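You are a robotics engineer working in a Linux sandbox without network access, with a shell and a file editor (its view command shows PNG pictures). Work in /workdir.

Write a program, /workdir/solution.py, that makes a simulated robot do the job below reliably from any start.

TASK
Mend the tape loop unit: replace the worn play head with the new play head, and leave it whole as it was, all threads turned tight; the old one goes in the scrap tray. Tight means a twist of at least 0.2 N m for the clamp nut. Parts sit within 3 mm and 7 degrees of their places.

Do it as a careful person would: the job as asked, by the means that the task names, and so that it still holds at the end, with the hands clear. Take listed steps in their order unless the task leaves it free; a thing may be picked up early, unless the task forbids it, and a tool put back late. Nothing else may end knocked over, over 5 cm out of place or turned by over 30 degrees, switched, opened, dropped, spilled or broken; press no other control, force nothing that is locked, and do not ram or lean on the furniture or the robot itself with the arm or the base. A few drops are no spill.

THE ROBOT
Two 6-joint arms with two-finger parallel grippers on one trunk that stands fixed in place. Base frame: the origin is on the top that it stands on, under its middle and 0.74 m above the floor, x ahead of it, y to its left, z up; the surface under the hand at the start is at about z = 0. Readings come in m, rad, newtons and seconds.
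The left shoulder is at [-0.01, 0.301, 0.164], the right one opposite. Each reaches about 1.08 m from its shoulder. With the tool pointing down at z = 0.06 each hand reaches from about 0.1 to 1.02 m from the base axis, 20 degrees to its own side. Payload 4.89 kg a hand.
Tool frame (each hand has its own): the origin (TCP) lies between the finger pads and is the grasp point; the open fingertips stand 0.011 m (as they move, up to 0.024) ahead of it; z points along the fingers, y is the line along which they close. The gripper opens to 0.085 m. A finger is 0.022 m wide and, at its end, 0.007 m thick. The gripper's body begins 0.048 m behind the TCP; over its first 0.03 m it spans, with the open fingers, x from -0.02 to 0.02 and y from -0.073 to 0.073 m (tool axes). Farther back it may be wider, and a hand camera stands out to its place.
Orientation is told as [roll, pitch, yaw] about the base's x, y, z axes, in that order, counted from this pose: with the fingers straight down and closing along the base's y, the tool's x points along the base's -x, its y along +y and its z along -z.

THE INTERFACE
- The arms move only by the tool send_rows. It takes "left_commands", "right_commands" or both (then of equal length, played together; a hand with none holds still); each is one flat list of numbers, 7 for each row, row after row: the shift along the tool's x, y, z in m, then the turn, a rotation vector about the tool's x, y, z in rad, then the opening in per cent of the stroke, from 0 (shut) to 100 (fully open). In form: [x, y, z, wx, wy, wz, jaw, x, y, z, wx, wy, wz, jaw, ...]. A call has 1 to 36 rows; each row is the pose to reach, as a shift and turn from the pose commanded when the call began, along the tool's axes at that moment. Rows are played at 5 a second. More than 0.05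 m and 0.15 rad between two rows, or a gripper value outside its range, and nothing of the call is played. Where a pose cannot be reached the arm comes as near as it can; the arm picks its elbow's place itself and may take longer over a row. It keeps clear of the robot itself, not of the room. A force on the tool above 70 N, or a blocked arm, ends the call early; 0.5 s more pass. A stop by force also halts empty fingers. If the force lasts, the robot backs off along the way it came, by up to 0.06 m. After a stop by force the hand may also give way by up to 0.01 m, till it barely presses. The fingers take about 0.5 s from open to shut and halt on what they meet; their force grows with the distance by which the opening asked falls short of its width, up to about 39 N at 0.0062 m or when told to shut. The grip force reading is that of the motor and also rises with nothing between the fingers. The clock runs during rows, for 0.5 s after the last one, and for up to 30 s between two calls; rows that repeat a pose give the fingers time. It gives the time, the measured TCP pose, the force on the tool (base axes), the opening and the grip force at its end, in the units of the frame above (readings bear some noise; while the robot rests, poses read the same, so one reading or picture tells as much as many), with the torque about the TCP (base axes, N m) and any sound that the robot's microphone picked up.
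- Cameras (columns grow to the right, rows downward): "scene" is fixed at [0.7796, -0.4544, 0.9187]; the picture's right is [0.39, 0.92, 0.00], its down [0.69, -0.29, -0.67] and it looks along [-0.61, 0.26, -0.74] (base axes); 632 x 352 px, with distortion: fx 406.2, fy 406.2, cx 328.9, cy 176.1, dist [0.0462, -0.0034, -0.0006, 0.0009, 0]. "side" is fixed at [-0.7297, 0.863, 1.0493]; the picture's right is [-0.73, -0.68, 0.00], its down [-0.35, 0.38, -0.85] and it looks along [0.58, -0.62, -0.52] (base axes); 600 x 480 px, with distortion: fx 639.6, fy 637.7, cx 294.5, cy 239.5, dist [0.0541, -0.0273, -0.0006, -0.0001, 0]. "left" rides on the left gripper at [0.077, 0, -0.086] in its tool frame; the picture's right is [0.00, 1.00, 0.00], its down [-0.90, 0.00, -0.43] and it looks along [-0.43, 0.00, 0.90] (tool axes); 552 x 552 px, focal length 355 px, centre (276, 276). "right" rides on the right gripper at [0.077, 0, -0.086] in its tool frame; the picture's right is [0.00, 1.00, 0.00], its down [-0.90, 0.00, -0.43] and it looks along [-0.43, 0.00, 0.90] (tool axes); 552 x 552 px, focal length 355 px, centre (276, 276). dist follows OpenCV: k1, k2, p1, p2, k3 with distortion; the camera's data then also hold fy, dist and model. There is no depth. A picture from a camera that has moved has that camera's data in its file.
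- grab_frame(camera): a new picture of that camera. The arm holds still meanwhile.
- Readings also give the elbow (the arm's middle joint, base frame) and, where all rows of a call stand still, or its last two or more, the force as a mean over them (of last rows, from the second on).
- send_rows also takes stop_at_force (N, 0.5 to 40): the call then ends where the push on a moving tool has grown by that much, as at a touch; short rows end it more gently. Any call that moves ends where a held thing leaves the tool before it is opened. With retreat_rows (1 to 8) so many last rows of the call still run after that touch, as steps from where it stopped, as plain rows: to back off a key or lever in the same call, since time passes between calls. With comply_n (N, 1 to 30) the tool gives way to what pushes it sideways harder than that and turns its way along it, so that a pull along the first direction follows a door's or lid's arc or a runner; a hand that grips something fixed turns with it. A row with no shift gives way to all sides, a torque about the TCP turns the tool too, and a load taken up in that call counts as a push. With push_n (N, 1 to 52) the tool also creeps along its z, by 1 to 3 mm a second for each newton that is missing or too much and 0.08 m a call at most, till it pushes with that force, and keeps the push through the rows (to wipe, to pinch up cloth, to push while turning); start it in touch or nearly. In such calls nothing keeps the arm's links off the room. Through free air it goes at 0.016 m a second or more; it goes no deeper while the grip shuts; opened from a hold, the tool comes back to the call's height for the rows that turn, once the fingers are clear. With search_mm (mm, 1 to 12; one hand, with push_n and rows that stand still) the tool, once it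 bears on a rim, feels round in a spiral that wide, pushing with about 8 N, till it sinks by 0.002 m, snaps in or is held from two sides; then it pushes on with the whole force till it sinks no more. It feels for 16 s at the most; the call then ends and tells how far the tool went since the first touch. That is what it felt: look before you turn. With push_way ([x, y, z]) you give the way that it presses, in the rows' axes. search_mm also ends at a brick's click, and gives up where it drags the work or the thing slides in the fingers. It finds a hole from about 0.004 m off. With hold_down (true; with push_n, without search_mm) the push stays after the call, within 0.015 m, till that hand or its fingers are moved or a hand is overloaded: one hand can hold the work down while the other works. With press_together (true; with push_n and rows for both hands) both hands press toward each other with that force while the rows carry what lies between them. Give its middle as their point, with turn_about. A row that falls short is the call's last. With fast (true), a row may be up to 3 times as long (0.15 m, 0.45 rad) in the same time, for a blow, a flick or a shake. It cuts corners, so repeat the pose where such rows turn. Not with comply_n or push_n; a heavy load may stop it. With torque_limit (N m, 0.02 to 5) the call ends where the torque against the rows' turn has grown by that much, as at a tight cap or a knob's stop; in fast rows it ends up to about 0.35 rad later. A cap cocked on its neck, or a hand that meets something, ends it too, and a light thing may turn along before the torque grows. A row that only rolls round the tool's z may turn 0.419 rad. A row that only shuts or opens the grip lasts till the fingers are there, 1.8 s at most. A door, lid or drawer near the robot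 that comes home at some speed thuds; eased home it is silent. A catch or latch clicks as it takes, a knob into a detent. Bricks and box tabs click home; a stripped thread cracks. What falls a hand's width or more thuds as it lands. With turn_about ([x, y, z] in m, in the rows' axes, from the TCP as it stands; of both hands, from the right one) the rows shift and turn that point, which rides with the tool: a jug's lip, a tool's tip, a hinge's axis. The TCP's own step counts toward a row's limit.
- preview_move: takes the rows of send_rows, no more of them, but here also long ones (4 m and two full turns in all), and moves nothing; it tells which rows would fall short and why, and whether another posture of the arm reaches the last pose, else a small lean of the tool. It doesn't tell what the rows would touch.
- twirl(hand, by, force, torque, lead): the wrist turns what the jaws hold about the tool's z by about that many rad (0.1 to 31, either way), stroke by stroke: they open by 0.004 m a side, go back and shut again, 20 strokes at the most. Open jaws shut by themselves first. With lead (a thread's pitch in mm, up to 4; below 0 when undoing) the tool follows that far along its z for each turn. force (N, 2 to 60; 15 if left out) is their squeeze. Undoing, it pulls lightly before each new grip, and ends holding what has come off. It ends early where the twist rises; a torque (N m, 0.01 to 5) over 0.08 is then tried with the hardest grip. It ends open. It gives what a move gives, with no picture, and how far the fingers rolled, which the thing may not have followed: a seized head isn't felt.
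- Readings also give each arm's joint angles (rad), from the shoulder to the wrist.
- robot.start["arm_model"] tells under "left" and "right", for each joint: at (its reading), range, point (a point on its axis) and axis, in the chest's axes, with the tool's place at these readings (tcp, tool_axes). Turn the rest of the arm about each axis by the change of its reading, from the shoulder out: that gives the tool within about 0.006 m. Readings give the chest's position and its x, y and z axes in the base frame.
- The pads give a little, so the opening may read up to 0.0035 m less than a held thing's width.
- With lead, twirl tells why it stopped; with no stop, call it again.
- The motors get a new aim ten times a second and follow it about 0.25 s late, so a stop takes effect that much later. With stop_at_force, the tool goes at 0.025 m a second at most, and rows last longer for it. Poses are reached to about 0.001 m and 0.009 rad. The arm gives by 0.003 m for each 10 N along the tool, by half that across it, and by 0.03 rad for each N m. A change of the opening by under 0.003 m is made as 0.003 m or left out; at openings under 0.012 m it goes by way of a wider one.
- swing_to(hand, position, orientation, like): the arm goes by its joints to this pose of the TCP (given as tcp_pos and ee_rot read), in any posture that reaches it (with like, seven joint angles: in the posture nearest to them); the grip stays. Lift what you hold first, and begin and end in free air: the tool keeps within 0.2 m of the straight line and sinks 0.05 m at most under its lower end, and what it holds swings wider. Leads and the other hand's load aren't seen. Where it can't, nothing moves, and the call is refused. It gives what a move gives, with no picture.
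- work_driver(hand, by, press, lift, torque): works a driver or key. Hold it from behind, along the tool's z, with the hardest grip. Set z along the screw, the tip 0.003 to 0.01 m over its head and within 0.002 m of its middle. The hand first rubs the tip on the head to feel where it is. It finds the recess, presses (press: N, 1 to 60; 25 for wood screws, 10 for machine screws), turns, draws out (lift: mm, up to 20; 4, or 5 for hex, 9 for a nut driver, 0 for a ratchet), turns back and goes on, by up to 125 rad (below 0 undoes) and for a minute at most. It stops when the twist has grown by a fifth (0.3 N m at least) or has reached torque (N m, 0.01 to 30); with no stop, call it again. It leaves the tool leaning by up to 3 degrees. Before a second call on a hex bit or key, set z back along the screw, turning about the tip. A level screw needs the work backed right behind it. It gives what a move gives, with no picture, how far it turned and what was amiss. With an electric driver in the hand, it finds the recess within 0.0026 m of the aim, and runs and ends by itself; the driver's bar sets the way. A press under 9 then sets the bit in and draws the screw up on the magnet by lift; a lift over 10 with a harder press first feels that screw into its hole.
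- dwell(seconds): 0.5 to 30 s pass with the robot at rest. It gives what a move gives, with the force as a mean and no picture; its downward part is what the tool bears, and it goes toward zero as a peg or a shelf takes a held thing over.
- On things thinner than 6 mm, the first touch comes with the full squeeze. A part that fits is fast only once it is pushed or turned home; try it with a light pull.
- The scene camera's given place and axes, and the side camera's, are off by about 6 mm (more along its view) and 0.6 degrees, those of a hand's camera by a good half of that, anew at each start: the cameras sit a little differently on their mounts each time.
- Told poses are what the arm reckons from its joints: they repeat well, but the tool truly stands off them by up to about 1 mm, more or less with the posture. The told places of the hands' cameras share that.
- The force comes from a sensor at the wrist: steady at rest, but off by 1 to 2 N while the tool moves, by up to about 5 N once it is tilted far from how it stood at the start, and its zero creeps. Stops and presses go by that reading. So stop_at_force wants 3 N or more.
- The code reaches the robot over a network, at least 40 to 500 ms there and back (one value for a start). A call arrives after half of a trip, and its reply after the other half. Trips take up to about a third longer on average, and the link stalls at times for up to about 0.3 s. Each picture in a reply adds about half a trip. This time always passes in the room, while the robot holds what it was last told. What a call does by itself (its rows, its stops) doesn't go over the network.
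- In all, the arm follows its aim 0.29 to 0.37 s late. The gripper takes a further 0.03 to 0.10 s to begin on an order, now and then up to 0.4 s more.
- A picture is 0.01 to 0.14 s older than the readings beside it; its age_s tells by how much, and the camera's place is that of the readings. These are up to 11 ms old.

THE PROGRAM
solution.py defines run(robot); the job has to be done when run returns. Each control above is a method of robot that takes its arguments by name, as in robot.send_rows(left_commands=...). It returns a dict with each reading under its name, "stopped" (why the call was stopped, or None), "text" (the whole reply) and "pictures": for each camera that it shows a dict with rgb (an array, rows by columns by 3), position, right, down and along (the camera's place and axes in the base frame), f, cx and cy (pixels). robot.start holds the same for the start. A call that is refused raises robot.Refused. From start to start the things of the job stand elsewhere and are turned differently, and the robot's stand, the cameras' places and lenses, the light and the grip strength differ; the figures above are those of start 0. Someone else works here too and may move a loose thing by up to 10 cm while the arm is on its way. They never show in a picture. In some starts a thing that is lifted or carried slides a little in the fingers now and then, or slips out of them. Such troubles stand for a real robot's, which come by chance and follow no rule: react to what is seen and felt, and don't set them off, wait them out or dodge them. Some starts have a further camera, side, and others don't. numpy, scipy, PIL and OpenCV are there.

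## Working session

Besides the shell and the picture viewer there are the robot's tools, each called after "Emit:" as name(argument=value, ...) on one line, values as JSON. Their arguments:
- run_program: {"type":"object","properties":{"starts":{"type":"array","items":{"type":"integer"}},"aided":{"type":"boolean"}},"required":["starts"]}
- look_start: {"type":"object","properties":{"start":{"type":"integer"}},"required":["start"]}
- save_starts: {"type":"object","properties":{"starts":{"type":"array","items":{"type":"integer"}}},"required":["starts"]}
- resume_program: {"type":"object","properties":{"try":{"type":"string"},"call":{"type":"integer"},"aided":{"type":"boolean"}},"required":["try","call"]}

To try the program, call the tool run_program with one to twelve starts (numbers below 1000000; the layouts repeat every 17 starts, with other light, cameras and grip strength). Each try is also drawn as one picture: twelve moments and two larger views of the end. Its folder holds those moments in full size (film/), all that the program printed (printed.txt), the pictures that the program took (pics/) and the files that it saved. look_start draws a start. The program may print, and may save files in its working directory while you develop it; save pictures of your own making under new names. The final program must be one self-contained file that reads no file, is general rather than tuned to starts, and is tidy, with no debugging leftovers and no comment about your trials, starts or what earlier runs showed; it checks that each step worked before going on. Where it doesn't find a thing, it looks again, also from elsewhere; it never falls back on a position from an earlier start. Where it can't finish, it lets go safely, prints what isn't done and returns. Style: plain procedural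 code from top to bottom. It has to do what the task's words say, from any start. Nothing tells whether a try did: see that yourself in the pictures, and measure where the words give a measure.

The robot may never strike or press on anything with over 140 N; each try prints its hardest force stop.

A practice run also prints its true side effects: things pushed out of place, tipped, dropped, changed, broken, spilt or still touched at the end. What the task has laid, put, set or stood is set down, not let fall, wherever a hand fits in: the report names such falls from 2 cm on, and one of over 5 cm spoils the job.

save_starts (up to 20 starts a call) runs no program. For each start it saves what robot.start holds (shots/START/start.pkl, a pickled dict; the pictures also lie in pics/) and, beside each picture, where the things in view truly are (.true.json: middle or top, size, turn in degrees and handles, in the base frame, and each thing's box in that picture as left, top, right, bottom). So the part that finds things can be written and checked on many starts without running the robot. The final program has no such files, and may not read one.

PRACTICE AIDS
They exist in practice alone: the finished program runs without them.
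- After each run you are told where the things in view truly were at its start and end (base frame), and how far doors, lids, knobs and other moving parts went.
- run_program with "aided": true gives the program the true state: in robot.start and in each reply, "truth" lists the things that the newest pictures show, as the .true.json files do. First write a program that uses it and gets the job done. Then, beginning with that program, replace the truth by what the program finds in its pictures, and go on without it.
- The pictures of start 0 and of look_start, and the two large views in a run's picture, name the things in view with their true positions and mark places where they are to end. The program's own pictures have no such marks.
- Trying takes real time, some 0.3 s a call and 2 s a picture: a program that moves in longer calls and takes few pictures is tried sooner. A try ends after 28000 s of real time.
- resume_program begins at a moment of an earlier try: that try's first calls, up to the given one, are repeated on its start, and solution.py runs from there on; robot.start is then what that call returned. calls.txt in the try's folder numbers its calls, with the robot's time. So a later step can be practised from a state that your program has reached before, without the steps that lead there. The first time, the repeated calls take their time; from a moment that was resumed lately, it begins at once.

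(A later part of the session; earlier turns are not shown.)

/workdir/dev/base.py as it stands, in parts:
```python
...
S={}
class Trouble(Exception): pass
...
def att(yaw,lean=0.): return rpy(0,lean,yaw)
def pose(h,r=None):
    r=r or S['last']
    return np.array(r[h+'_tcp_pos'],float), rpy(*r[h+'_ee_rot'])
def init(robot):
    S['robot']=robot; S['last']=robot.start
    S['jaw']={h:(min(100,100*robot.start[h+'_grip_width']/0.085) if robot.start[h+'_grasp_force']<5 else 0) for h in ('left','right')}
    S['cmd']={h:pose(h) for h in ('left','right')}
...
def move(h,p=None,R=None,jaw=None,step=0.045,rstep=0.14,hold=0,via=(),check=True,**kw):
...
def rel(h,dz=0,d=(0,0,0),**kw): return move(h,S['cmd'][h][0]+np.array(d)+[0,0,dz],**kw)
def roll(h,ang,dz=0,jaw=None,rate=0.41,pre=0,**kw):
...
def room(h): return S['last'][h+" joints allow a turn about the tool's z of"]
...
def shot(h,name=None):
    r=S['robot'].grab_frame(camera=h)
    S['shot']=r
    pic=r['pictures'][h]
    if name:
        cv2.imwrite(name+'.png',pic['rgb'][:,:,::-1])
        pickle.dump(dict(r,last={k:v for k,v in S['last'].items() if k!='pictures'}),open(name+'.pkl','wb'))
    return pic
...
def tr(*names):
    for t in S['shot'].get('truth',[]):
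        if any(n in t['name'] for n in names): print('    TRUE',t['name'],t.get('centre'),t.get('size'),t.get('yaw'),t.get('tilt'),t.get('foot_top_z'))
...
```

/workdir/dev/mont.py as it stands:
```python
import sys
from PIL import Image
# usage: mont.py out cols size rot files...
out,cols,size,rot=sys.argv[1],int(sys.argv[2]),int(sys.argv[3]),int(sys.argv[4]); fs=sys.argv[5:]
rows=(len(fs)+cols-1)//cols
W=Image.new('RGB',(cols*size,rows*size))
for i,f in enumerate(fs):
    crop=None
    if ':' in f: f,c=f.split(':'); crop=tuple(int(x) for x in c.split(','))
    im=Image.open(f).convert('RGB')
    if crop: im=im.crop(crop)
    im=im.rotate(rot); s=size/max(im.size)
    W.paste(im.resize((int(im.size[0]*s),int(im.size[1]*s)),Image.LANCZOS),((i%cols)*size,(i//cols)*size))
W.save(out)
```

```bash
cd /workdir; grep -v "^right_\|^chest\|^left_\|^time\|^left joints" runs/010_start0/printed.txt | cut -c1-330; python dev/mont.py tmp/m.png 3 552 180 runs/010_start0/{h_in,s_above,s_in,b_above,b_down,b_search}.png; tail -1 runs/010_start0/calls.txt
```

```text
l mv [188.7, -143.8, 127.2] err [0.0, -0.3, 0.2] [3, 2, 0] F [0.0, 0.1, -0.1] T [0.0, -0.03, 0.01] w 0.018 39.1 t 399.9 
SEARCH head
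l mv [186.9, -144.4, 115.8] err [-1.8, -0.9, -11.2] [-2, 0, 2] F [-0.3, -0.4, 0.6] T [-0.04, -0.08, 0.0] w 0.018 38.8 t 405.1 ['the left tool went since the first touch: [-0.002, -0.0007, -0.009]', 'stopped in row 4 (left hand): it sank and bears again, or is held from two sides; the commanded pose is now the measured one']
the left tool went since the first touch: [-0.002, -0.0007, -0.009]
stopped in row 4 (left hand): it sank and bears again, or is held from two sides; the commanded pose is now the measured one
l mv [186.9, -144.4, 115.8] err [0.0, 0.0, 0.0] [0, 0, 0] F [-0.2, 0.3, -0.2] T [-0.05, -0.04, -0.01] w 0.0288 0.1 t 406.6 
l mv [186.8, -144.2, 176.3] err [-0.1, 0.2, 0.5] [0, -2, 0] F [0.1, -0.1, -0.3] T [0.02, 0.0, -0.01] w 0.0288 0.2 t 407.9 
    TRUE worn play head [0.187, -0.144, 0.091] [0.018, 0.022, 0.03] -86.0 0 [0.076, 0.106]
l mv [530.5, 239.9, 80.9] err [0.5, 0.4, 0.9] [2, -2, 2] F [-0.4, -0.2, 0.0] T [0.04, -0.07, 0.03] w 0.0468 0.0 t 412.3 
l mv [530.2, 239.9, 23.7] err [0.2, 0.4, 0.3] [2, -2, 2] F [-0.3, -0.1, -0.4] T [0.02, -0.06, 0.02] w 0.0468 0.0 t 414.1 
l mv [530.2, 239.9, 23.8] err [0.2, 0.4, 0.4] [2, -2, 2] F [-0.6, 0.0, 0.2] T [0.01, -0.09, 0.02] w 0.0288 38.8 t 415.2 
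l mv [525.7, 238.5, 199.4] err [342.1, 347.7, 59.4] [0, -5, 1477] F [-0.5, -0.1, 0.2] T [0.04, -0.07, -0.03] w 0.0 30.3 t 416.9 ['stopped in row 5 (left hand): the held thing left the tool; the commanded pose is now the measured one']
l mv [199.1, -93.7, 119.9] err [15.5, 15.5, 2.9] [2, 0, -2] F [-0.2, 0.3, -0.5] T [-0.02, -0.07, 0.0] w 0.0 30.4 t 453.1 ["stopped in row 16 (left hand): the force on the tool changed by as much as was asked; the commanded pose now lies on the row's line, as far along as the tool got"]
x 0.002 l mv [198.9, -91.1, 120.6] err [-0.1, 0.6, 0.7] [-2, 0, 2] F [1.0, -0.7, -0.2] T [0.02, -0.08, 0.02] w 0.0 30.2 t 454.5 
x 0.004 l mv [198.6, -88.8, 120.4] err [-0.2, 0.9, 0.5] [-2, 1, 2] F [0.2, -0.3, -0.2] T [0.06, -0.04, 0.02] w 0.0 29.8 t 455.9 
x -0.002 l mv [199.2, -95.2, 120.4] err [-0.0, 0.5, 0.5] [0, 0, 2] F [0.5, 0.7, 0.1] T [0.01, -0.02, -0.01] w 0.0 30.0 t 457.4 
x -0.004 l mv [199.5, -97.0, 120.8] err [0.1, 0.7, 0.9] [0, -1, 0] F [0.7, 2.4, 0.8] T [-0.02, -0.06, 0.0] w 0.0 30.4 t 458.7 
x 0 l mv [198.8, -93.5, 120.3] err [-0.3, 0.2, 0.4] [-1, 0, 2] F [0.2, 0.0, -0.1] T [0.0, -0.09, -0.01] w 0.0 30.2 t 460.1 
y 0.002 l mv [201.3, -93.1, 120.3] err [0.2, 0.5, 0.4] [-1, 1, 2] F [-0.6, -0.1, 0.1] T [0.02, -0.09, -0.01] w 0.0 31.2 t 461.5 
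y 0.004 l mv [202.5, -92.7, 120.1] err [-0.6, 0.7, 0.2] [-1, 1, 2] F [-0.4, 0.0, -0.1] T [0.0, -0.08, 0.0] w 0.0 30.7 t 462.9 
y -0.002 l mv [199.3, -92.9, 120.3] err [2.2, 0.9, 0.4] [0, -6, 4] F [5.7, 0.1, -0.8] T [0.02, -0.16, 0.04] w 0.0 30.2 t 464.3 
y -0.004 l mv [199.0, -93.2, 120.7] err [3.9, 0.8, 0.8] [0, -11, 5] F [12.0, -0.1, -0.7] T [0.05, -0.2, 0.08] w 0.0 30.1 t 465.7 
y 0 l mv [199.3, -93.2, 120.1] err [0.2, 0.5, 0.2] [-2, 0, 2] F [1.5, 0.2, 0.8] T [0.06, 0.01, 0.01] w 0.0 30.0 t 467.1 
l mv [186.5, -103.4, 132.1] err [0.4, 3.3, -0.9] [11, -2, 2] F [3.3, 7.2, -1.3] T [0.17, -0.05, 0.02] w 0.0 30.7 t 468.4 
SEARCH shield
l mv [188.0, -99.0, 126.0] err [1.9, 7.7, -7.0] [2, 8, 10] F [-0.6, 0.2, -0.1] T [0.0, -0.12, 0.01] w 0.0 29.9 t 477.1 ['the left tool went since the first touch: [0.0016, 0.0048, -0.0061]', 'stopped in row 4 (left hand): it sank and bears again, or is held from two sides; the commanded pose is now the measured one']
the left tool went since the first touch: [0.0016, 0.0048, -0.0061]
stopped in row 4 (left hand): it sank and bears again, or is held from two sides; the commanded pose is now the measured one
l mv [188.2, -99.2, 127.0] err [0.2, -0.2, 1.0] [-2, -1, 2] F [-0.7, -0.7, 3.0] T [0.1, -0.08, 0.03] w 0.0472 0.3 t 478.7 
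l mv [188.1, -98.9, 185.6] err [0.1, 0.1, -0.4] [-2, -1, 2] F [-0.4, -0.1, -0.5] T [0.04, -0.07, 0.0] w 0.0472 0.0 t 480.1 
    TRUE head shield [0.534, 0.214, 0.006] [0.097, 0.029, 0.011] -39.0 0 [0.0, 0.011]
l mv [309.8, 130.9, 60.1] err [-0.2, 0.4, 0.1] [-4, 2, 2] F [0.2, -0.2, -0.3] T [0.04, 0.01, 0.03] w 0.0384 0.1 t 484.2 
l mv [310.3, 130.6, 25.6] err [0.3, 0.1, 0.1] [-5, 0, 2] F [-0.2, 0.1, -0.1] T [0.0, -0.06, 0.02] w 0.0384 0.1 t 485.9 
l mv [310.2, 130.7, 25.5] err [0.2, 0.2, 0.0] [-5, 0, 2] F [-0.4, -0.1, 0.0] T [0.02, -0.08, 0.02] w 0.018 38.4 t 487.1 
l mv [183.2, -109.1, 162.2] err [-0.4, 0.1, 0.2] [-5, 0, 2] F [-0.2, -0.3, -0.7] T [0.03, -0.04, 0.01] w 0.018 39.2 t 490.4 
l mv [183.9, -109.2, 157.7] err [0.3, 0.0, 27.7] [-7, 0, 2] F [0.0, 0.1, 1.0] T [-0.26, -0.06, 0.04] w 0.018 39.2 t 492.2 ["stopped in row 4 (left hand): the force on the tool changed by as much as was asked; the commanded pose now lies on the row's line, as far along as the tool got"]
x 0.002 l mv [183.7, -107.3, 157.4] err [-0.1, -0.1, -0.3] [0, 0, 0] F [-0.3, -0.1, -0.3] T [0.0, -0.04, 0.01] w 0.018 39.2 t 494.0 
x 0.004 l mv [183.8, -105.1, 157.6] err [0.2, 0.1, -0.1] [0, 0, 0] F [0.0, -0.2, -0.4] T [0.06, -0.04, 0.01] w 0.018 38.9 t 495.4 
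x -0.002 l mv [184.2, -111.6, 157.6] err [0.2, -0.4, -0.1] [1, 0, 0] F [-0.2, 0.0, -0.4] T [-0.03, -0.04, -0.04] w 0.018 39.0 t 496.8 
x -0.004 l mv [183.4, -113.1, 157.4] err [-0.8, 0.1, -0.3] [1, 0, 0] F [-0.4, -0.2, -0.1] T [0.02, -0.05, -0.02] w 0.018 38.8 t 498.2 
x 0 l mv [183.8, -109.8, 157.6] err [-0.1, -0.6, -0.1] [1, 0, 0] F [-0.4, 0.1, 0.4] T [-0.01, -0.09, 0.01] w 0.018 39.0 t 499.6 
y 0.002 l mv [185.2, -109.1, 157.4] err [-0.7, -0.0, -0.3] [0, 0, -1] F [0.5, -0.2, 0.1] T [0.0, 0.0, 0.04] w 0.018 39.3 t 501.0 
y 0.004 l mv [187.4, -108.7, 157.4] err [-0.5, 0.2, -0.3] [0, 0, -1] F [0.0, 0.3, 0.2] T [-0.04, -0.01, 0.01] w 0.018 38.7 t 502.4 
y -0.002 l mv [181.6, -109.0, 157.4] err [-0.3, 0.3, -0.3] [0, 0, -1] F [-0.4, 0.5, 0.1] T [-0.09, -0.06, 0.0] w 0.018 38.8 t 503.8 
y -0.004 l mv [179.2, -110.1, 157.3] err [-0.7, -0.6, -0.4] [2, -1, -1] F [-0.2, 0.4, -0.2] T [-0.08, -0.04, 0.0] w 0.018 38.7 t 505.2 
y 0 l mv [183.5, -109.1, 157.5] err [-0.4, 0.1, -0.2] [2, -1, -1] F [-0.3, 0.5, 0.1] T [-0.09, -0.03, -0.01] w 0.018 39.4 t 506.6 
l mv [184.3, -107.2, 159.4] err [-0.8, 0.0, -0.6] [2, -1, -1] F [-0.6, -0.8, -0.7] T [0.13, -0.12, 0.01] w 0.018 39.1 t 507.8 
SEARCH bar
l mv [180.8, -110.7, 133.2] err [-4.3, -3.5, -26.8] [-4, 2, 9] F [-0.5, 0.3, 0.2] T [-0.09, -0.07, 0.02] w 0.018 38.8 t 518.1 ['the left tool went since the first touch: [-0.0036, -0.0034, -0.0243]', 'stopped in row 4 (left hand): it sank and bears again, or is held from two sides; the commanded pose is now the measured one']
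the left tool went since the first touch: [-0.0036, -0.0034, -0.0243]
stopped in row 4 (left hand): it sank and bears again, or is held from two sides; the commanded pose is now the measured one
    TRUE clamp bar [0.181, -0.111, 0.113] [0.178, 0.018, 0.009] -85.0 0 [0.108, 0.117]
367 518.3 s grab_frame
```

View /workdir/tmp/m.png

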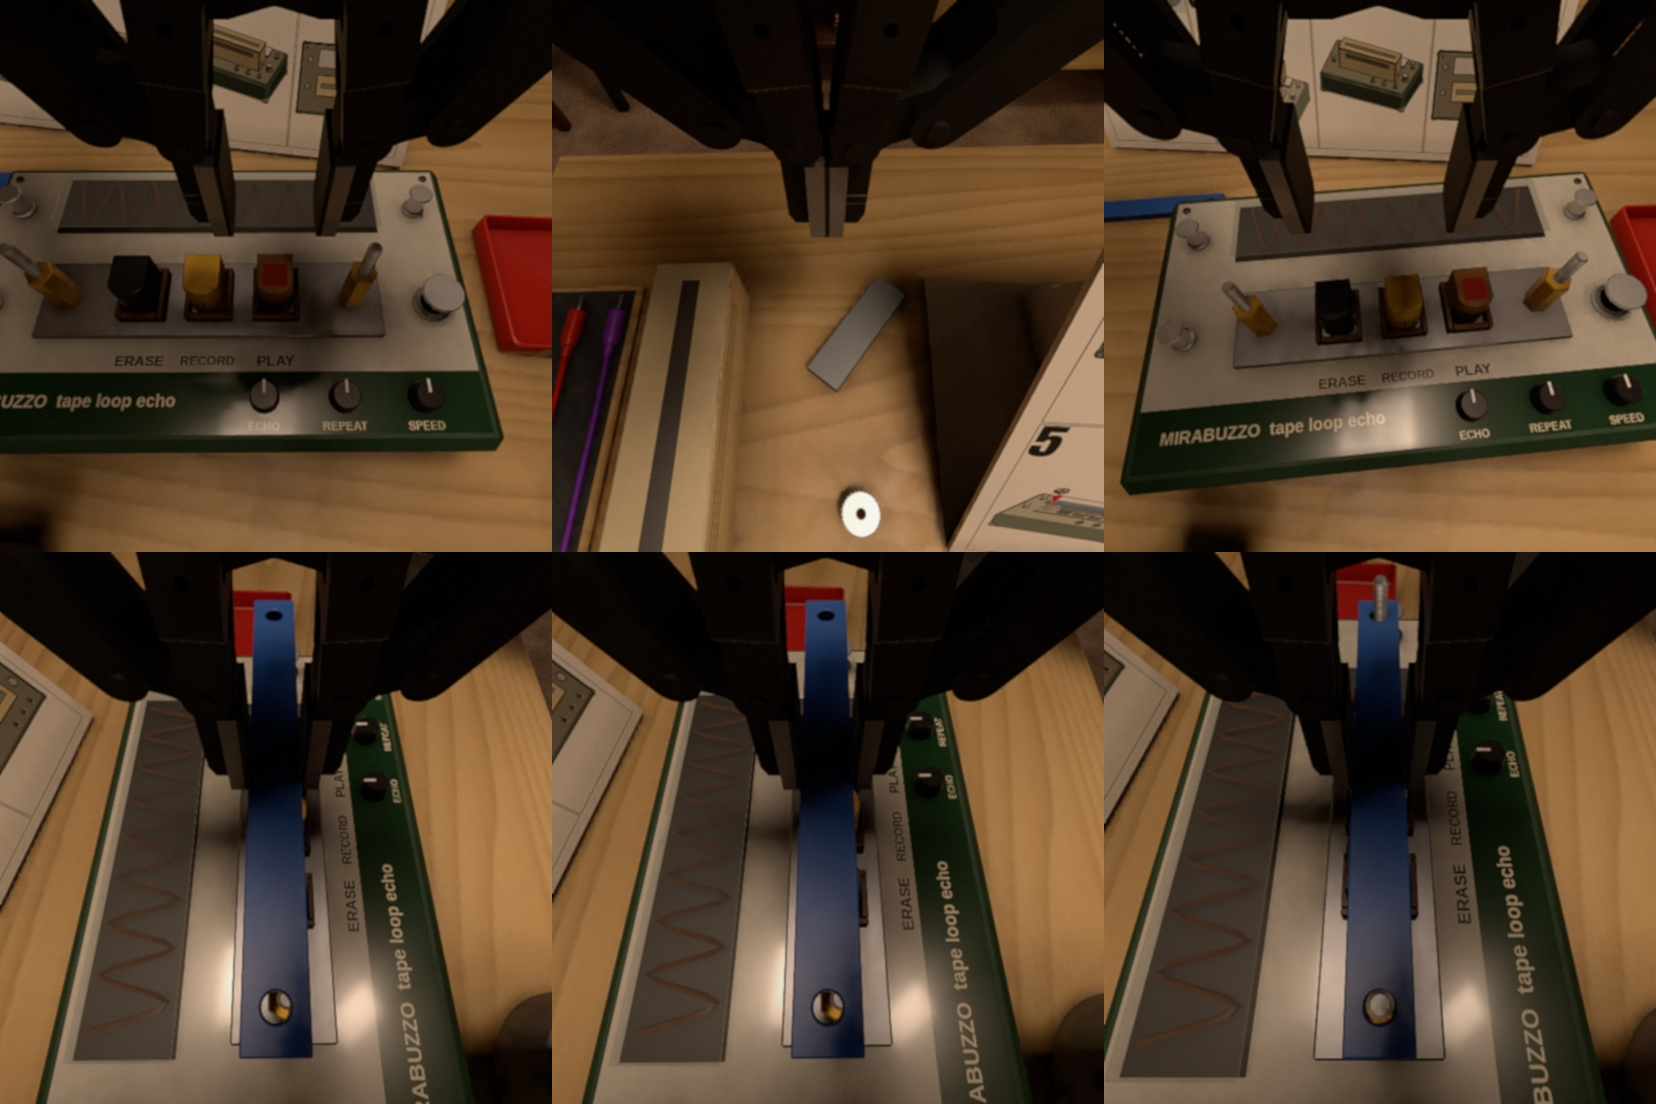

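```bash
cd /workdir; sed -n 24,36p runs/007_start0/printed.txt | cut -c1-170; cat > dev/e10.py <<'EOF'
def carry(h,*a,**k):
    r=move(h,*a,**k)
    if r['stopped']: raise Trouble(r['stopped'])
def run(robot):
    init(robot); h='left'
    Ru=att(-1.49); Rz=att(0)
    move(h,jaw=45,hold=1); rel(h,0.06)
    n=np.array([0.3595,0.2204,0.0263]); s=np.array([0.1745,-0.033,0])
    move(h,n+[0,0,0.03],Rz,via=[([n[0],n[1],0.19],Rz)]); move(h,n,step=0.015); move(h,jaw=0); shot(h,'n_held')
    carry(h,s+[0,0,0.165],Ru,via=[([n[0],n[1],0.05],Rz),([0.25,0.1,0.17],Ru)]); shot(h,'n_above')
    move(h,s+[0,0,0.145],stop_at_force=4,step=0.002); shot(h,'n_down'); tr('nut')
    if pose(h)[0][2]>0.155:
        move(h,hold=3,push_n=5,search_mm=4,check=False); tr('nut')
    total=0
    for i in range(9):
        a,b=room(h)
        if i: roll(h,b+0.1,jaw=42,pre=1); move(h,jaw=0)
        a,b=room(h); ang=min(a-0.1,5.2)
        if total+ang>5.6*6.283: break
        r=roll(h,ang,dz=ang/6.283*0.001,torque_limit=0.15); total+=ang
        print('turns',total/6.283)
        if i<2:
            p=S['cmd'][h][0]; rel(h,0.002,hold=1,check=False); move(h,p,check=False)
        if r['stopped']: break
    shot(h,'n_pre'); tr('nut')
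    for i in range(12):
        if room(h)[0]<0.5: roll(h,room(h)[1]+0.1,jaw=42,pre=1); move(h,jaw=0)
        r=roll(h,min(2,room(h)[0]-0.1),dz=0.0003,rate=0.1,torque_limit=0.1)
        if r['stopped']: print(r['text']); break
    for i in range(14):
        if room(h)[0]<0.2: roll(h,room(h)[1]+0.1,jaw=42,pre=1); move(h,jaw=0)
        roll(h,0.05 if i<8 else 0.2,pre=0)
    shot(h,'n_tight'); tr('nut')
EOF
cat dev/base.py dev/e10.py > solution.py
```

```text
l mv [178.0, -30.4, 143.5] err [-0.6, 0.8, 0.5] [-2, 0, -2] F [0.1, -0.3, -0.2] T [0.05, 0.0, 0.01] w 0.0384 0.1 t 40.4 
room 2.443 -3.491
l roll 2.34 [177.9, -30.5, 143.4] err [-0.7, 0.7, 0.4] [3, 1, 1] F [0.0, 0.0, -0.3] T [0.02, 0.0, 0.01] w 0.0352 0.1 t 42.4 
l mv [177.7, -30.7, 143.5] err [-0.9, 0.5, 0.5] [-4, 6, -1] F [-1.5, -0.8, 1.8] T [0.11, 0.1, 0.12] w 0.0248 38.8 t 43.6 
l roll -5.20 [178.3, -30.5, 144.4] err [-0.3, 0.7, 0.6] [0, 0, 2] F [3.0, -2.4, 0.2] T [0.12, 0.02, -0.03] w 0.0248 38.8 t 47.0 
    TRUE clamp nut [0.178, -0.031, 0.125] [0.025, 0.025, 0.013] -148.0 0 [0.118, 0.131]
turns -0.8276301130033423
room 5.411 -0.524
l roll 5.31 [177.9, -30.3, 144.8] err [-0.7, 0.9, 1.0] [-4, -3, -1] F [-0.3, 0.1, -0.1] T [0.02, -0.05, 0.02] w 0.036 0.0 t 51.1 
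l mv [177.5, -30.8, 145.1] err [-1.1, 0.4, 1.3] [-2, 5, -1] F [-1.8, -1.7, 0.4] T [0.01, 0.03, 0.0] w 0.0244 39.2 t 52.3 
l roll -5.20 [178.3, -30.6, 145.8] err [-0.3, 0.6, 1.1] [2, -1, 1] F [2.6, -2.0, 0.1] T [0.11, 0.01, -0.04] w 0.0244 38.8 t 55.7 
    TRUE clamp nut [0.178, -0.031, 0.125] [0.025, 0.025, 0.013] 150.0 0 [0.119, 0.132]
turns -1.6552602260066847
```

Emit:
resume_program(try="010_start0", call=367, aided=true)

```text
start 0: the program ran to its end; ended at 638 s after 60 calls; force stops 0; side effects: echo nut0 is still touched; picture: runs/011_start0/film.png
truly, at the start (base frame, m): tape loop unit middle [0.196, -0.108, 0.066], turned -86.0 degrees; new play head middle [0.16, 0.183, 0.011], turned -86.0 degrees; head cover middle [0.184, -0.109, 0.105], turned -86.0 degrees; echo scrap top [0.24, -0.363, 0.004], turned -89.0 degrees; echo leaflet middle [0.463, -0.039, 0.133], turned -94.0 degrees; red kids t-shirt middle [0.452, -0.618, 0.044], its own corners (two of the hem, then the upper outer ends) [[0.446, -0.558, 0.01], [0.46, -0.619, 0.006], [0.349, -0.661, 0.005], [0.534, -0.571, 0.005]], the middle of its top edge [0.422, -0.663, 0.009], 16% lying open; merch bin middle [0.44, -0.613, 0.043], turned -90.0 degrees
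truly, at the end (base frame, m): tape loop unit middle [0.195, -0.108, 0.066], turned -86.0 degrees; erase head middle [0.181, -0.073, 0.091], turned -86.0 degrees; record head middle [0.184, -0.109, 0.091], turned -85.0 degrees; new play head middle [0.16, 0.183, 0.011], turned -86.0 degrees; head shield middle [0.065, -0.011, 0.006], turned -90.0 degrees; clamp bar middle [0.31, 0.131, 0.005], turned -86.0 degrees; clamp nut middle [0.178, -0.031, 0.124], turned -24.0 degrees; clamp nut middle [0.411, 0.221, 0.007], turned 78.0 degrees; head cover middle [0.47, 0.33, 0.033], turned 0.0 degrees; worn play head middle [0.187, -0.144, 0.091], turned -86.0 degrees; echo scrap top [0.24, -0.363, 0.004], turned -89.0 degrees; spare head pad middle [0.22, 0.2, 0.006], turned -83.0 degrees; echo leaflet middle [0.468, -0.05, 0.133], turned -94.0 degrees; scrap tray middle [0.24, -0.363, 0.011], turned -89.0 degrees
.0]
right_ft_torque: [0.04, -0.08, 0.01]
right_grip_width: 0.0852
right_grasp_force: 0.0
right_joint angles: [1.133, -0.504, 0.0, 1.182, 0.679, 1.574, -0.068]
right_elbow: [-0.0331, -0.603, 0.5361]
left joints allow a turn about the tool's z of: [1.92, -4.014]
chest position: [-0.0, -0.0001, 0.164]
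chest axes: [[1.0, 0.0, 0.0], [0.0, 1.0, 0.0], [0.0, 0.0, 1.0]]
stopped in row 20 (left hand): the torque grew by the amount asked; the commanded pose is now the measured one
l roll 0.05 [178.4, -30.4, 143.3] err [0.0, 0.0, 0.0] [0, 1, 13] F [-0.8, 0.2, -0.5] T [-0.03, -0.15, 0.2] w 0.0248 39.0 t 624.4 
l roll 0.05 [178.5, -30.4, 143.2] err [0.1, 0.0, -0.1] [0, 0, 15] F [0.0, 0.3, 0.3] T [-0.07, -0.04, 0.24] w 0.0248 39.4 t 625.4 
l roll 0.05 [178.5, -30.5, 143.2] err [0.1, -0.1, -0.1] [0, -1, 18] F [-0.5, -0.5, -0.1] T [0.03, -0.09, 0.25] w 0.0248 38.9 t 626.4 
l roll 0.05 [178.5, -30.5, 143.2] err [0.1, -0.1, -0.1] [0, 1, 19] F [-0.6, -0.4, -0.3] T [0.04, -0.12, 0.29] w 0.0248 38.9 t 627.4 
l roll 0.05 [178.6, -30.5, 143.2] err [0.2, -0.1, -0.1] [0, 0, 19] F [-0.7, -0.6, 0.1] T [0.07, -0.11, 0.31] w 0.0248 39.0 t 628.4 
l roll 0.05 [178.6, -30.6, 143.2] err [0.2, -0.2, -0.1] [1, 0, 17] F [-1.1, -0.6, -0.1] T [0.05, -0.17, 0.3] w 0.0248 38.9 t 629.4 
l roll 0.05 [178.7, -30.5, 143.2] err [0.3, -0.1, -0.1] [0, -1, 18] F [-0.1, -0.3, -0.5] T [0.05, -0.05, 0.29] w 0.0248 39.1 t 630.4 
l roll 0.05 [178.8, -30.5, 143.2] err [0.4, -0.1, -0.1] [0, -1, 20] F [-0.5, 0.4, 0.0] T [-0.04, -0.09, 0.25] w 0.0248 38.7 t 631.4 
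l roll 0.20 [179.0, -30.8, 143.3] err [0.6, -0.4, 0.0] [0, -2, 21] F [0.2, -0.6, -0.4] T [0.0, -0.09, 0.44] w 0.0248 38.2 t 632.5 
l roll 0.20 [178.5, -31.3, 143.3] err [0.1, -0.9, 0.0] [-3, 3, 15] F [1.5, -2.6, -0.7] T [-0.05, -0.14, 0.25] w 0.0248 38.7 t 633.5 
l roll 0.20 [178.7, -31.3, 143.3] err [0.3, -0.9, 0.0] [-5, 1, 22] F [2.3, -2.2, -0.3] T [-0.01, -0.13, 0.36] w 0.0248 38.8 t 634.5 
l roll 0.20 [178.7, -31.2, 143.4] err [0.3, -0.8, 0.1] [-6, 3, 15] F [1.1, -5.0, -0.9] T [-0.05, -0.07, 0.25] w 0.0248 38.7 t 635.5 
l roll 0.20 [178.6, -31.4, 143.3] err [0.2, -1.0, 0.0] [-7, 0, 20] F [-0.3, -4.1, -0.7] T [0.0, -0.06, 0.45] w 0.0248 38.4 t 636.5 
l roll 0.20 [178.1, -31.2, 143.2] err [-0.3, -0.8, -0.1] [-3, 6, 14] F [-1.2, -3.1, -0.7] T [-0.05, -0.08, 0.22] w 0.0248 38.7 t 637.5 
    TRUE clamp nut [0.178, -0.031, 0.124] [0.025, 0.025, 0.013] -24.0 0 [0.117, 0.13]
    TRUE clamp nut [0.411, 0.221, 0.007] [0.025, 0.025, 0.013] 78.0 0 [0.0, 0.013]
```

```bash
cd /workdir; grep -v "^right_\|^chest\|^left_\|^time\|^left joints" runs/011_start0/printed.txt | cut -c1-260; tail -1 runs/011_start0/calls.txt
```

```text
l mv [306.4, -111.8, 23.8] err [0.1, 0.0, 0.0] [3, 1, 2] F [-0.1, 0.2, -0.1] T [-0.01, -0.03, 0.0] w 0.038 0.0 t 524.0 
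l mv [306.8, -110.9, 81.3] err [0.5, 0.9, -2.5] [1, -1, 2] F [-0.6, 0.1, -0.5] T [0.01, -0.1, 0.0] w 0.038 0.1 t 525.3 
  resync
l mv [359.6, 220.3, 56.0] err [0.1, -0.1, -0.3] [-2, 2, 2] F [-0.5, 0.2, 0.3] T [-0.03, -0.1, 0.02] w 0.038 0.0 t 532.0 
l mv [360.1, 220.6, 26.0] err [0.6, 0.2, -0.3] [-4, 0, 2] F [-0.5, 0.2, 0.0] T [-0.02, -0.09, 0.03] w 0.038 0.0 t 533.3 
l mv [360.1, 220.6, 25.9] err [0.6, 0.2, -0.4] [-4, 0, 2] F [-0.8, -0.1, -0.2] T [0.01, -0.12, 0.02] w 0.0248 38.8 t 534.5 
l mv [174.7, -32.6, 165.2] err [0.2, 0.4, 0.2] [-2, -2, -1] F [-0.3, -0.2, -0.9] T [0.06, -0.05, 0.01] w 0.0248 38.6 t 538.9 
l mv [175.0, -32.5, 157.8] err [0.5, 0.5, 12.8] [-2, -2, -1] F [-0.4, -0.1, 0.7] T [0.0, -0.08, 0.01] w 0.0248 38.7 t 541.2 ["stopped in row 6 (left hand): the force on the tool changed by as much as was asked; the commanded pose now lies on the row's line, as
    TRUE clamp nut [0.175, -0.031, 0.139] [0.025, 0.025, 0.013] -23.0 0 [0.132, 0.145]
    TRUE clamp nut [0.411, 0.221, 0.007] [0.025, 0.025, 0.013] 78.0 0 [0.0, 0.013]
l mv [177.9, -32.4, 149.1] err [2.9, 0.1, -8.7] [0, 2, 0] F [-0.8, -0.2, 0.5] T [-0.03, -0.12, 0.01] w 0.0248 39.2 t 546.7 ['the left tool went since the first touch: [0.003, 0.0001, -0.0087]', 'stopped in row 4 (left hand): it sank and bears again, or is held
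    TRUE clamp nut [0.175, -0.031, 0.139] [0.025, 0.025, 0.013] -23.0 0 [0.132, 0.145]
    TRUE clamp nut [0.411, 0.221, 0.007] [0.025, 0.025, 0.013] 78.0 0 [0.0, 0.013]
l roll 2.34 [177.1, -30.5, 148.7] err [-0.8, 1.9, -0.0] [5, 3, -4] F [-5.1, 6.6, 1.2] T [0.21, 0.04, 0.03] w 0.0248 38.9 t 549.1 
turns 0.3729110297628521
l mv [177.1, -30.4, 148.7] err [-0.8, 2.0, -2.0] [3, 5, -4] F [-4.5, 5.4, -3.8] T [0.1, 0.05, 0.03] w 0.0248 38.7 t 550.3 
l mv [177.1, -30.4, 148.7] err [-0.8, 2.0, -0.0] [1, 6, -4] F [-4.9, 6.6, 1.5] T [0.06, 0.1, 0.03] w 0.0248 38.6 t 551.3 
l roll -5.66 [178.3, -32.4, 148.5] err [0.4, 0.0, -0.2] [3, 3, -2] F [-0.6, -0.2, -0.6] T [0.03, -0.08, 0.01] w 0.0352 0.0 t 555.7 
l mv [178.2, -32.4, 148.6] err [0.3, 0.0, -0.1] [4, 1, -2] F [-0.9, 0.1, -0.3] T [0.0, -0.07, 0.0] w 0.0248 39.0 t 556.9 
l roll 5.20 [178.9, -31.4, 148.0] err [1.0, 1.0, 0.1] [1, -4, -2] F [3.0, 2.3, -0.2] T [0.01, -0.07, 0.03] w 0.0248 38.9 t 560.9 
turns 1.2005411427661945
l mv [178.9, -31.5, 148.0] err [1.0, 0.9, -1.9] [3, -5, -3] F [4.6, 0.7, -5.5] T [-0.01, -0.07, 0.02] w 0.0248 38.2 t 562.1 
l mv [178.9, -31.5, 148.0] err [1.0, 0.9, 0.1] [4, -5, -3] F [3.7, 2.0, -0.3] T [0.05, -0.07, 0.02] w 0.0248 39.1 t 563.1 
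l roll -5.31 [178.1, -32.6, 147.6] err [0.2, -0.2, -0.3] [3, -2, 0] F [-0.7, 0.2, -0.8] T [-0.04, -0.12, -0.01] w 0.0356 0.0 t 567.3 
l mv [178.1, -32.4, 147.9] err [0.2, 0.0, 0.0] [1, -3, 0] F [0.3, 0.3, -0.3] T [0.02, -0.14, 0.01] w 0.0248 38.9 t 568.5 
l roll 5.20 [178.8, -31.4, 147.0] err [0.9, 1.0, -0.1] [5, -2, 1] F [1.5, 4.5, 0.1] T [0.21, -0.18, 0.03] w 0.0248 38.5 t 571.9 
turns 2.0281712557695366
l roll -5.14 [178.6, -32.5, 146.9] err [0.7, -0.1, -0.2] [3, 0, 2] F [-0.3, 0.2, -0.2] T [-0.02, -0.05, 0.0] w 0.0352 0.0 t 576.2 
l mv [178.4, -32.7, 147.0] err [0.5, -0.3, -0.1] [3, 0, 2] F [-0.5, 0.0, 0.0] T [0.0, -0.05, -0.01] w 0.0248 38.5 t 577.4 
l roll 5.20 [179.1, -31.5, 146.2] err [1.2, 0.9, -0.0] [1, -7, 2] F [4.3, 3.9, -0.4] T [-0.05, -0.1, 0.02] w 0.0248 38.6 t 581.6 
turns 2.8558013687728794
l roll -5.14 [178.0, -32.3, 146.0] err [0.1, 0.1, -0.2] [-1, -4, 1] F [-0.7, 0.3, -0.2] T [-0.03, -0.11, 0.0] w 0.0356 0.0 t 585.9 
l mv [178.0, -32.3, 146.2] err [0.1, 0.1, -0.0] [-1, -3, 1] F [-0.7, 1.0, -0.1] T [-0.15, -0.06, -0.01] w 0.0248 38.6 t 587.1 
l roll 5.20 [178.9, -31.6, 145.5] err [1.0, 0.8, 0.1] [7, -2, -2] F [0.5, 2.5, 0.2] T [0.21, -0.18, 0.04] w 0.0248 38.5 t 590.9 
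turns 3.6834314817762213
l roll -5.31 [177.9, -32.4, 145.3] err [-0.0, 0.0, -0.1] [2, 0, -2] F [-0.6, 0.0, -0.4] T [0.03, -0.1, 0.01] w 0.0356 0.1 t 594.7 
l mv [178.4, -32.3, 145.5] err [0.5, 0.1, 0.1] [3, -2, -2] F [2.5, 0.6, 0.7] T [0.04, -0.04, 0.01] w 0.0248 38.5 t 595.9 
l roll 5.20 [178.8, -31.4, 144.6] err [0.9, 1.0, 0.0] [3, -6, -1] F [0.0, 2.8, 0.2] T [0.02, -0.12, 0.02] w 0.0248 38.9 t 599.3 
turns 4.511061594779564
l roll -5.14 [178.4, -32.4, 144.2] err [0.5, 0.0, -0.4] [3, -2, -1] F [-0.4, 0.2, -0.2] T [-0.01, -0.07, 0.02] w 0.0356 0.0 t 603.1 
l mv [178.1, -32.6, 144.3] err [0.2, -0.2, -0.3] [3, -2, -1] F [-0.6, 0.2, -0.2] T [-0.03, -0.08, 0.02] w 0.0248 39.2 t 604.4 
l roll 5.20 [179.0, -31.7, 143.7] err [1.1, 0.7, -0.1] [3, -5, 2] F [4.2, 3.0, -0.1] T [0.2, -0.22, 0.04] w 0.0248 38.8 t 607.8 
turns 5.338691707782906
l roll -5.14 [178.3, -32.2, 143.7] err [0.4, 0.2, -0.1] [4, 1, -3] F [-0.8, 0.4, 0.2] T [-0.03, -0.14, 0.0] w 0.036 0.0 t 612.0 
l mv [178.2, -32.2, 143.8] err [0.3, 0.2, 0.0] [4, 1, -3] F [-1.6, 0.1, 0.6] T [0.0, -0.2, 0.01] w 0.0248 38.7 t 613.2 
    TRUE clamp nut [0.178, -0.031, 0.124] [0.025, 0.025, 0.013] -146.0 0 [0.118, 0.131]
    TRUE clamp nut [0.411, 0.221, 0.007] [0.025, 0.025, 0.013] 78.0 0 [0.0, 0.013]
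l roll 2.00 [176.8, -31.2, 143.6] err [-1.1, 1.2, 0.1] [5, 4, 2] F [-2.1, 5.2, 0.9] T [-0.01, -0.06, 0.04] w 0.0248 38.6 t 618.7 
l roll 2.00 [178.4, -30.4, 143.3] err [0.5, 2.0, 0.1] [6, -1, 138] F [0.1, 0.9, -0.1] T [-0.06, -0.03, -0.17] w 0.0248 39.0 t 623.4 ['stopped in row 20 (left hand): the torque grew by the amount asked; the commanded pose is now the measured one']
stopped in row 20 (left hand): the torque grew by the amount asked; the commanded pose is now the measured one
l roll 0.05 [178.4, -30.4, 143.3] err [0.0, 0.0, 0.0] [0, 1, 13] F [-0.8, 0.2, -0.5] T [-0.03, -0.15, 0.2] w 0.0248 39.0 t 624.4 
l roll 0.05 [178.5, -30.4, 143.2] err [0.1, 0.0, -0.1] [0, 0, 15] F [0.0, 0.3, 0.3] T [-0.07, -0.04, 0.24] w 0.0248 39.4 t 625.4 
l roll 0.05 [178.5, -30.5, 143.2] err [0.1, -0.1, -0.1] [0, -1, 18] F [-0.5, -0.5, -0.1] T [0.03, -0.09, 0.25] w 0.0248 38.9 t 626.4 
l roll 0.05 [178.5, -30.5, 143.2] err [0.1, -0.1, -0.1] [0, 1, 19] F [-0.6, -0.4, -0.3] T [0.04, -0.12, 0.29] w 0.0248 38.9 t 627.4 
l roll 0.05 [178.6, -30.5, 143.2] err [0.2, -0.1, -0.1] [0, 0, 19] F [-0.7, -0.6, 0.1] T [0.07, -0.11, 0.31] w 0.0248 39.0 t 628.4 
l roll 0.05 [178.6, -30.6, 143.2] err [0.2, -0.2, -0.1] [1, 0, 17] F [-1.1, -0.6, -0.1] T [0.05, -0.17, 0.3] w 0.0248 38.9 t 629.4 
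l roll 0.05 [178.7, -30.5, 143.2] err [0.3, -0.1, -0.1] [0, -1, 18] F [-0.1, -0.3, -0.5] T [0.05, -0.05, 0.29] w 0.0248 39.1 t 630.4 
l roll 0.05 [178.8, -30.5, 143.2] err [0.4, -0.1, -0.1] [0, -1, 20] F [-0.5, 0.4, 0.0] T [-0.04, -0.09, 0.25] w 0.0248 38.7 t 631.4 
l roll 0.20 [179.0, -30.8, 143.3] err [0.6, -0.4, 0.0] [0, -2, 21] F [0.2, -0.6, -0.4] T [0.0, -0.09, 0.44] w 0.0248 38.2 t 632.5 
l roll 0.20 [178.5, -31.3, 143.3] err [0.1, -0.9, 0.0] [-3, 3, 15] F [1.5, -2.6, -0.7] T [-0.05, -0.14, 0.25] w 0.0248 38.7 t 633.5 
l roll 0.20 [178.7, -31.3, 143.3] err [0.3, -0.9, 0.0] [-5, 1, 22] F [2.3, -2.2, -0.3] T [-0.01, -0.13, 0.36] w 0.0248 38.8 t 634.5 
l roll 0.20 [178.7, -31.2, 143.4] err [0.3, -0.8, 0.1] [-6, 3, 15] F [1.1, -5.0, -0.9] T [-0.05, -0.07, 0.25] w 0.0248 38.7 t 635.5 
l roll 0.20 [178.6, -31.4, 143.3] err [0.2, -1.0, 0.0] [-7, 0, 20] F [-0.3, -4.1, -0.7] T [0.0, -0.06, 0.45] w 0.0248 38.4 t 636.5 
l roll 0.20 [178.1, -31.2, 143.2] err [-0.3, -0.8, -0.1] [-3, 6, 14] F [-1.2, -3.1, -0.7] T [-0.05, -0.08, 0.22] w 0.0248 38.7 t 637.5 
    TRUE clamp nut [0.178, -0.031, 0.124] [0.025, 0.025, 0.013] -24.0 0 [0.117, 0.13]
    TRUE clamp nut [0.411, 0.221, 0.007] [0.025, 0.025, 0.013] 78.0 0 [0.0, 0.013]
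427 637.6 s grab_frame
```

```bash
cd /workdir; cat > dev/e11.py <<'EOF'
def carry(h,*a,**k):
    r=move(h,*a,**k)
    if r['stopped']: raise Trouble(r['stopped'])
def wiggle(h,R,amp=(0.0015,0.003)):
    p0=S['cmd'][h][0].copy()
    for name,d in (('x',R@[1,0,0]),('y',R@[0,1,0])):
        for s in (amp[0],amp[1],-amp[0],-amp[1],0):
            print(name,s,end=' '); move(h,p0+d*s,check=False,hold=2)
def run(robot):
    init(robot); h='left'
    yaw=np.radians(4); R=att(yaw); Ru=att(yaw-np.pi/2); Rz=att(0)
    c=np.array([0.1862,-0.145,0])
    move(h,c+[0,0,0.116],R,check=False,step=0.004,stop_at_force=5)
    move(h,jaw=34,hold=1); rel(h,0.06)
    move(h,[0.53,0.2395,0.08],Rz,jaw=55,via=[([0.25,0,0.2],Rz),([0.53,0.24,0.2],Rz)])
    move(h,[0.53,0.2395,0.026],step=0.015); move(h,jaw=0)
    c=np.array([0.1836,-0.1092,0])
    try:
        carry(h,[0.53,0.2395,0.045],step=0.005); shot(h,'s_lift'); tr('shield')
        carry(h,[0.48,0.24,0.06],step=0.02); tr('shield')
        carry(h,[0.3,0.18,0.06],step=0.02); shot(h,'s_1'); tr('shield')
        carry(h,c+[0,0,0.17],Ru,via=[([0.26,0.12,0.17],Ru)],step=0.02); shot(h,'s_above'); tr('shield')
        move(h,c+[0,0,0.14])
        move(h,c+[0,0,0.117],stop_at_force=4,step=0.003)
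        wiggle(h,Ru)
        move(h,c+[0.0025,0.0025,0.136],via=[(c+[0,0,0.136],None)],check=False)
        print('SEARCH shield')
        r=move(h,hold=3,push_n=6,search_mm=4,check=False)
    except Trouble as e: print(e)
    move(h,jaw=55,hold=1); rel(h,0.06); shot(h,'s_in'); tr('shield','head')
    move(h,[0.47,0.33,0.11],Rz,jaw=100,via=[([*S['cmd'][h][0][:2],0.2],None),([0.3,0.2,0.2],Rz),([0.47,0.33,0.2],Rz)])
    move(h,[0.47,0.3302,0.0555],step=0.015); move(h,jaw=0); shot(h,'c_held')
    carry(h,[0.47,0.33,0.08],step=0.01)
    carry(h,c+[0,0,0.2],Ru,via=[([0.47,0.33,0.2],Rz),([0.28,0.2,0.2],Ru)],step=0.03); shot(h,'c_above'); tr('cover','unit')
    move(h,c+[0,0,0.165],step=0.01,stop_at_force=4)
    wiggle(h,Ru,(0.003,0.006))
    move(h,c+[0,0,0.12],stop_at_force=4,step=0.003)
    for i in range(10):
        r=rel(h,-0.001,check=False)
        if 'heard' in r['text'] or r[h+'_force'][2]>30: break
    shot(h,'c_on'); tr('cover')
    p=S['cmd'][h][0]
    for i in range(3): r=rel(h,-0.001,check=False)
    shot(h,'c_on2'); tr('cover')
EOF
cat dev/base.py dev/e11.py > solution.py
```

```text
(no output)
```

Emit:
resume_program(try="009_start0", call=307, aided=true)

```text
start 0: the program ran to its end; ended at 504 s after 79 calls; force stops 0; side effects: echo cover is still touched; picture: runs/012_start0/film.png
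truly, at the start (base frame, m): tape loop unit middle [0.196, -0.108, 0.066], turned -86.0 degrees; new play head middle [0.16, 0.183, 0.011], turned -86.0 degrees; head cover middle [0.184, -0.109, 0.105], turned -86.0 degrees; echo scrap top [0.24, -0.363, 0.004], turned -89.0 degrees; echo leaflet middle [0.463, -0.039, 0.133], turned -94.0 degrees; red kids t-shirt middle [0.452, -0.618, 0.044], its own corners (two of the hem, then the upper outer ends) [[0.446, -0.558, 0.01], [0.46, -0.619, 0.006], [0.349, -0.661, 0.005], [0.534, -0.571, 0.005]], the middle of its top edge [0.422, -0.663, 0.009], 16% lying open; merch bin middle [0.44, -0.613, 0.043], turned -90.0 degrees
truly, at the end (base frame, m): tape loop unit middle [0.196, -0.108, 0.066], turned -86.0 degrees; erase head middle [0.181, -0.074, 0.091], turned -85.0 degrees; record head middle [0.184, -0.109, 0.091], turned -86.0 degrees; new play head middle [0.16, 0.183, 0.011], turned -86.0 degrees; head shield middle [0.183, -0.108, 0.103], turned -86.0 degrees; clamp bar middle [0.31, 0.131, 0.005], turned -86.0 degrees; clamp nut middle [0.359, 0.22, 0.007], turned 63.0 degrees; clamp nut middle [0.411, 0.221, 0.007], turned 78.0 degrees; head cover middle [0.184, -0.109, 0.105], turned -86.0 degrees; worn play head middle [0.186, -0.144, 0.091], turned -86.0 degrees; echo scrap top [0.24, -0.363, 0.004], turned -89.0 degrees; echo leaflet middle [0.468, -0.05, 0.133], turned -94.0 degrees; scrap tray middle [0.24, -0.363, 0.011], turned -89.0 degrees; spare head pad middle [0.22, 0.2, 0.006], turned -83.0 degrees
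-0.06, -0.08, 0.0] w 0.052 38.0 t 482.8 
y -0.003 l mv [180.7, -109.3, 165.1] err [0.1, 0.1, 0.1] [1, -4, 3] F [0.1, 0.0, -1.3] T [0.02, -0.03, 0.01] w 0.052 38.1 t 484.2 
y -0.006 l mv [177.5, -109.4, 165.0] err [-0.1, 0.2, 0.0] [1, -4, 3] F [0.4, -0.3, -1.1] T [0.04, 0.03, 0.0] w 0.052 38.6 t 485.6 
y 0 l mv [183.2, -109.7, 164.5] err [-0.4, -0.5, -0.5] [1, -4, 3] F [0.2, -0.1, -1.0] T [0.02, 0.0, 0.02] w 0.052 38.0 t 487.0 
l mv [183.8, -109.4, 129.8] err [0.2, -0.2, 9.8] [-2, -2, 4] F [-0.7, 0.1, 0.4] T [-0.06, -0.08, 0.02] w 0.052 38.4 t 490.6 ["stopped in row 14 (left hand): the force on the tool changed by as much as was asked; the commanded pose now lies on the row's line, as far along as the tool got"]
l mv [183.8, -109.4, 129.7] err [0.0, 0.0, 0.9] [0, 0, 0] F [-0.3, 0.7, 2.3] T [-0.09, -0.01, 0.01] w 0.052 38.0 t 491.6 
l mv [183.8, -109.4, 129.7] err [0.0, 0.0, 1.9] [0, 0, 0] F [-1.1, 1.2, 4.8] T [-0.07, -0.07, 0.01] w 0.052 38.6 t 492.6 
l mv [183.9, -109.5, 129.7] err [0.1, -0.1, 2.9] [0, 0, 0] F [-1.1, 2.0, 7.5] T [-0.07, -0.02, 0.01] w 0.052 38.7 t 493.7 
l mv [183.9, -109.5, 129.6] err [0.1, -0.1, 3.8] [0, 0, 0] F [-0.5, 1.7, 7.2] T [-0.02, 0.05, 0.01] w 0.052 38.5 t 494.7 
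l mv [184.0, -109.5, 129.6] err [0.2, -0.1, 4.8] [0, 0, 0] F [-1.1, 2.6, 10.1] T [-0.02, 0.03, 0.01] w 0.052 38.4 t 495.7 
l mv [184.1, -109.6, 129.6] err [0.3, -0.2, 5.8] [0, 0, 0] F [-1.5, 3.0, 12.3] T [0.02, 0.03, 0.01] w 0.052 39.3 t 496.7 
l mv [184.1, -109.6, 129.5] err [0.3, -0.2, 6.7] [0, 0, 0] F [-1.9, 3.6, 14.8] T [0.05, 0.04, 0.01] w 0.052 38.1 t 497.7 
l mv [184.1, -109.7, 129.5] err [0.3, -0.3, 7.7] [0, 0, 0] F [-2.0, 4.5, 17.1] T [0.05, 0.07, 0.01] w 0.052 38.8 t 498.8 
l mv [184.1, -109.8, 129.3] err [0.3, -0.4, 8.5] [2, -2, 0] F [-2.4, 4.6, 19.1] T [0.13, 0.05, 0.02] w 0.052 38.3 t 499.7 
l mv [183.7, -109.0, 128.3] err [-0.1, 0.4, 8.5] [0, 0, 0] F [-2.1, 7.4, 22.8] T [0.1, 0.2, 0.09] w 0.052 38.6 t 500.7 ['heard: snap']
    TRUE head cover [0.184, -0.109, 0.105] [0.197, 0.052, 0.065] -86.0 0 [0.072, 0.137]
l mv [183.7, -109.0, 128.3] err [-0.1, 0.4, 9.5] [0, 0, 0] F [-2.2, 5.8, 22.9] T [0.04, 0.33, 0.1] w 0.052 38.8 t 502.0 
l mv [183.7, -109.0, 128.3] err [-0.1, 0.4, 10.5] [0, 0, 0] F [-2.7, 5.7, 24.8] T [0.08, 0.27, 0.02] w 0.052 39.0 t 503.0 
l mv [183.7, -109.0, 128.3] err [-0.1, 0.4, 11.5] [0, 0, 0] F [-2.6, 7.3, 28.4] T [0.16, 0.28, 0.11] w 0.052 38.2 t 504.0 
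    TRUE head cover [0.184, -0.109, 0.105] [0.197, 0.052, 0.065] -86.0 0 [0.072, 0.137]
```

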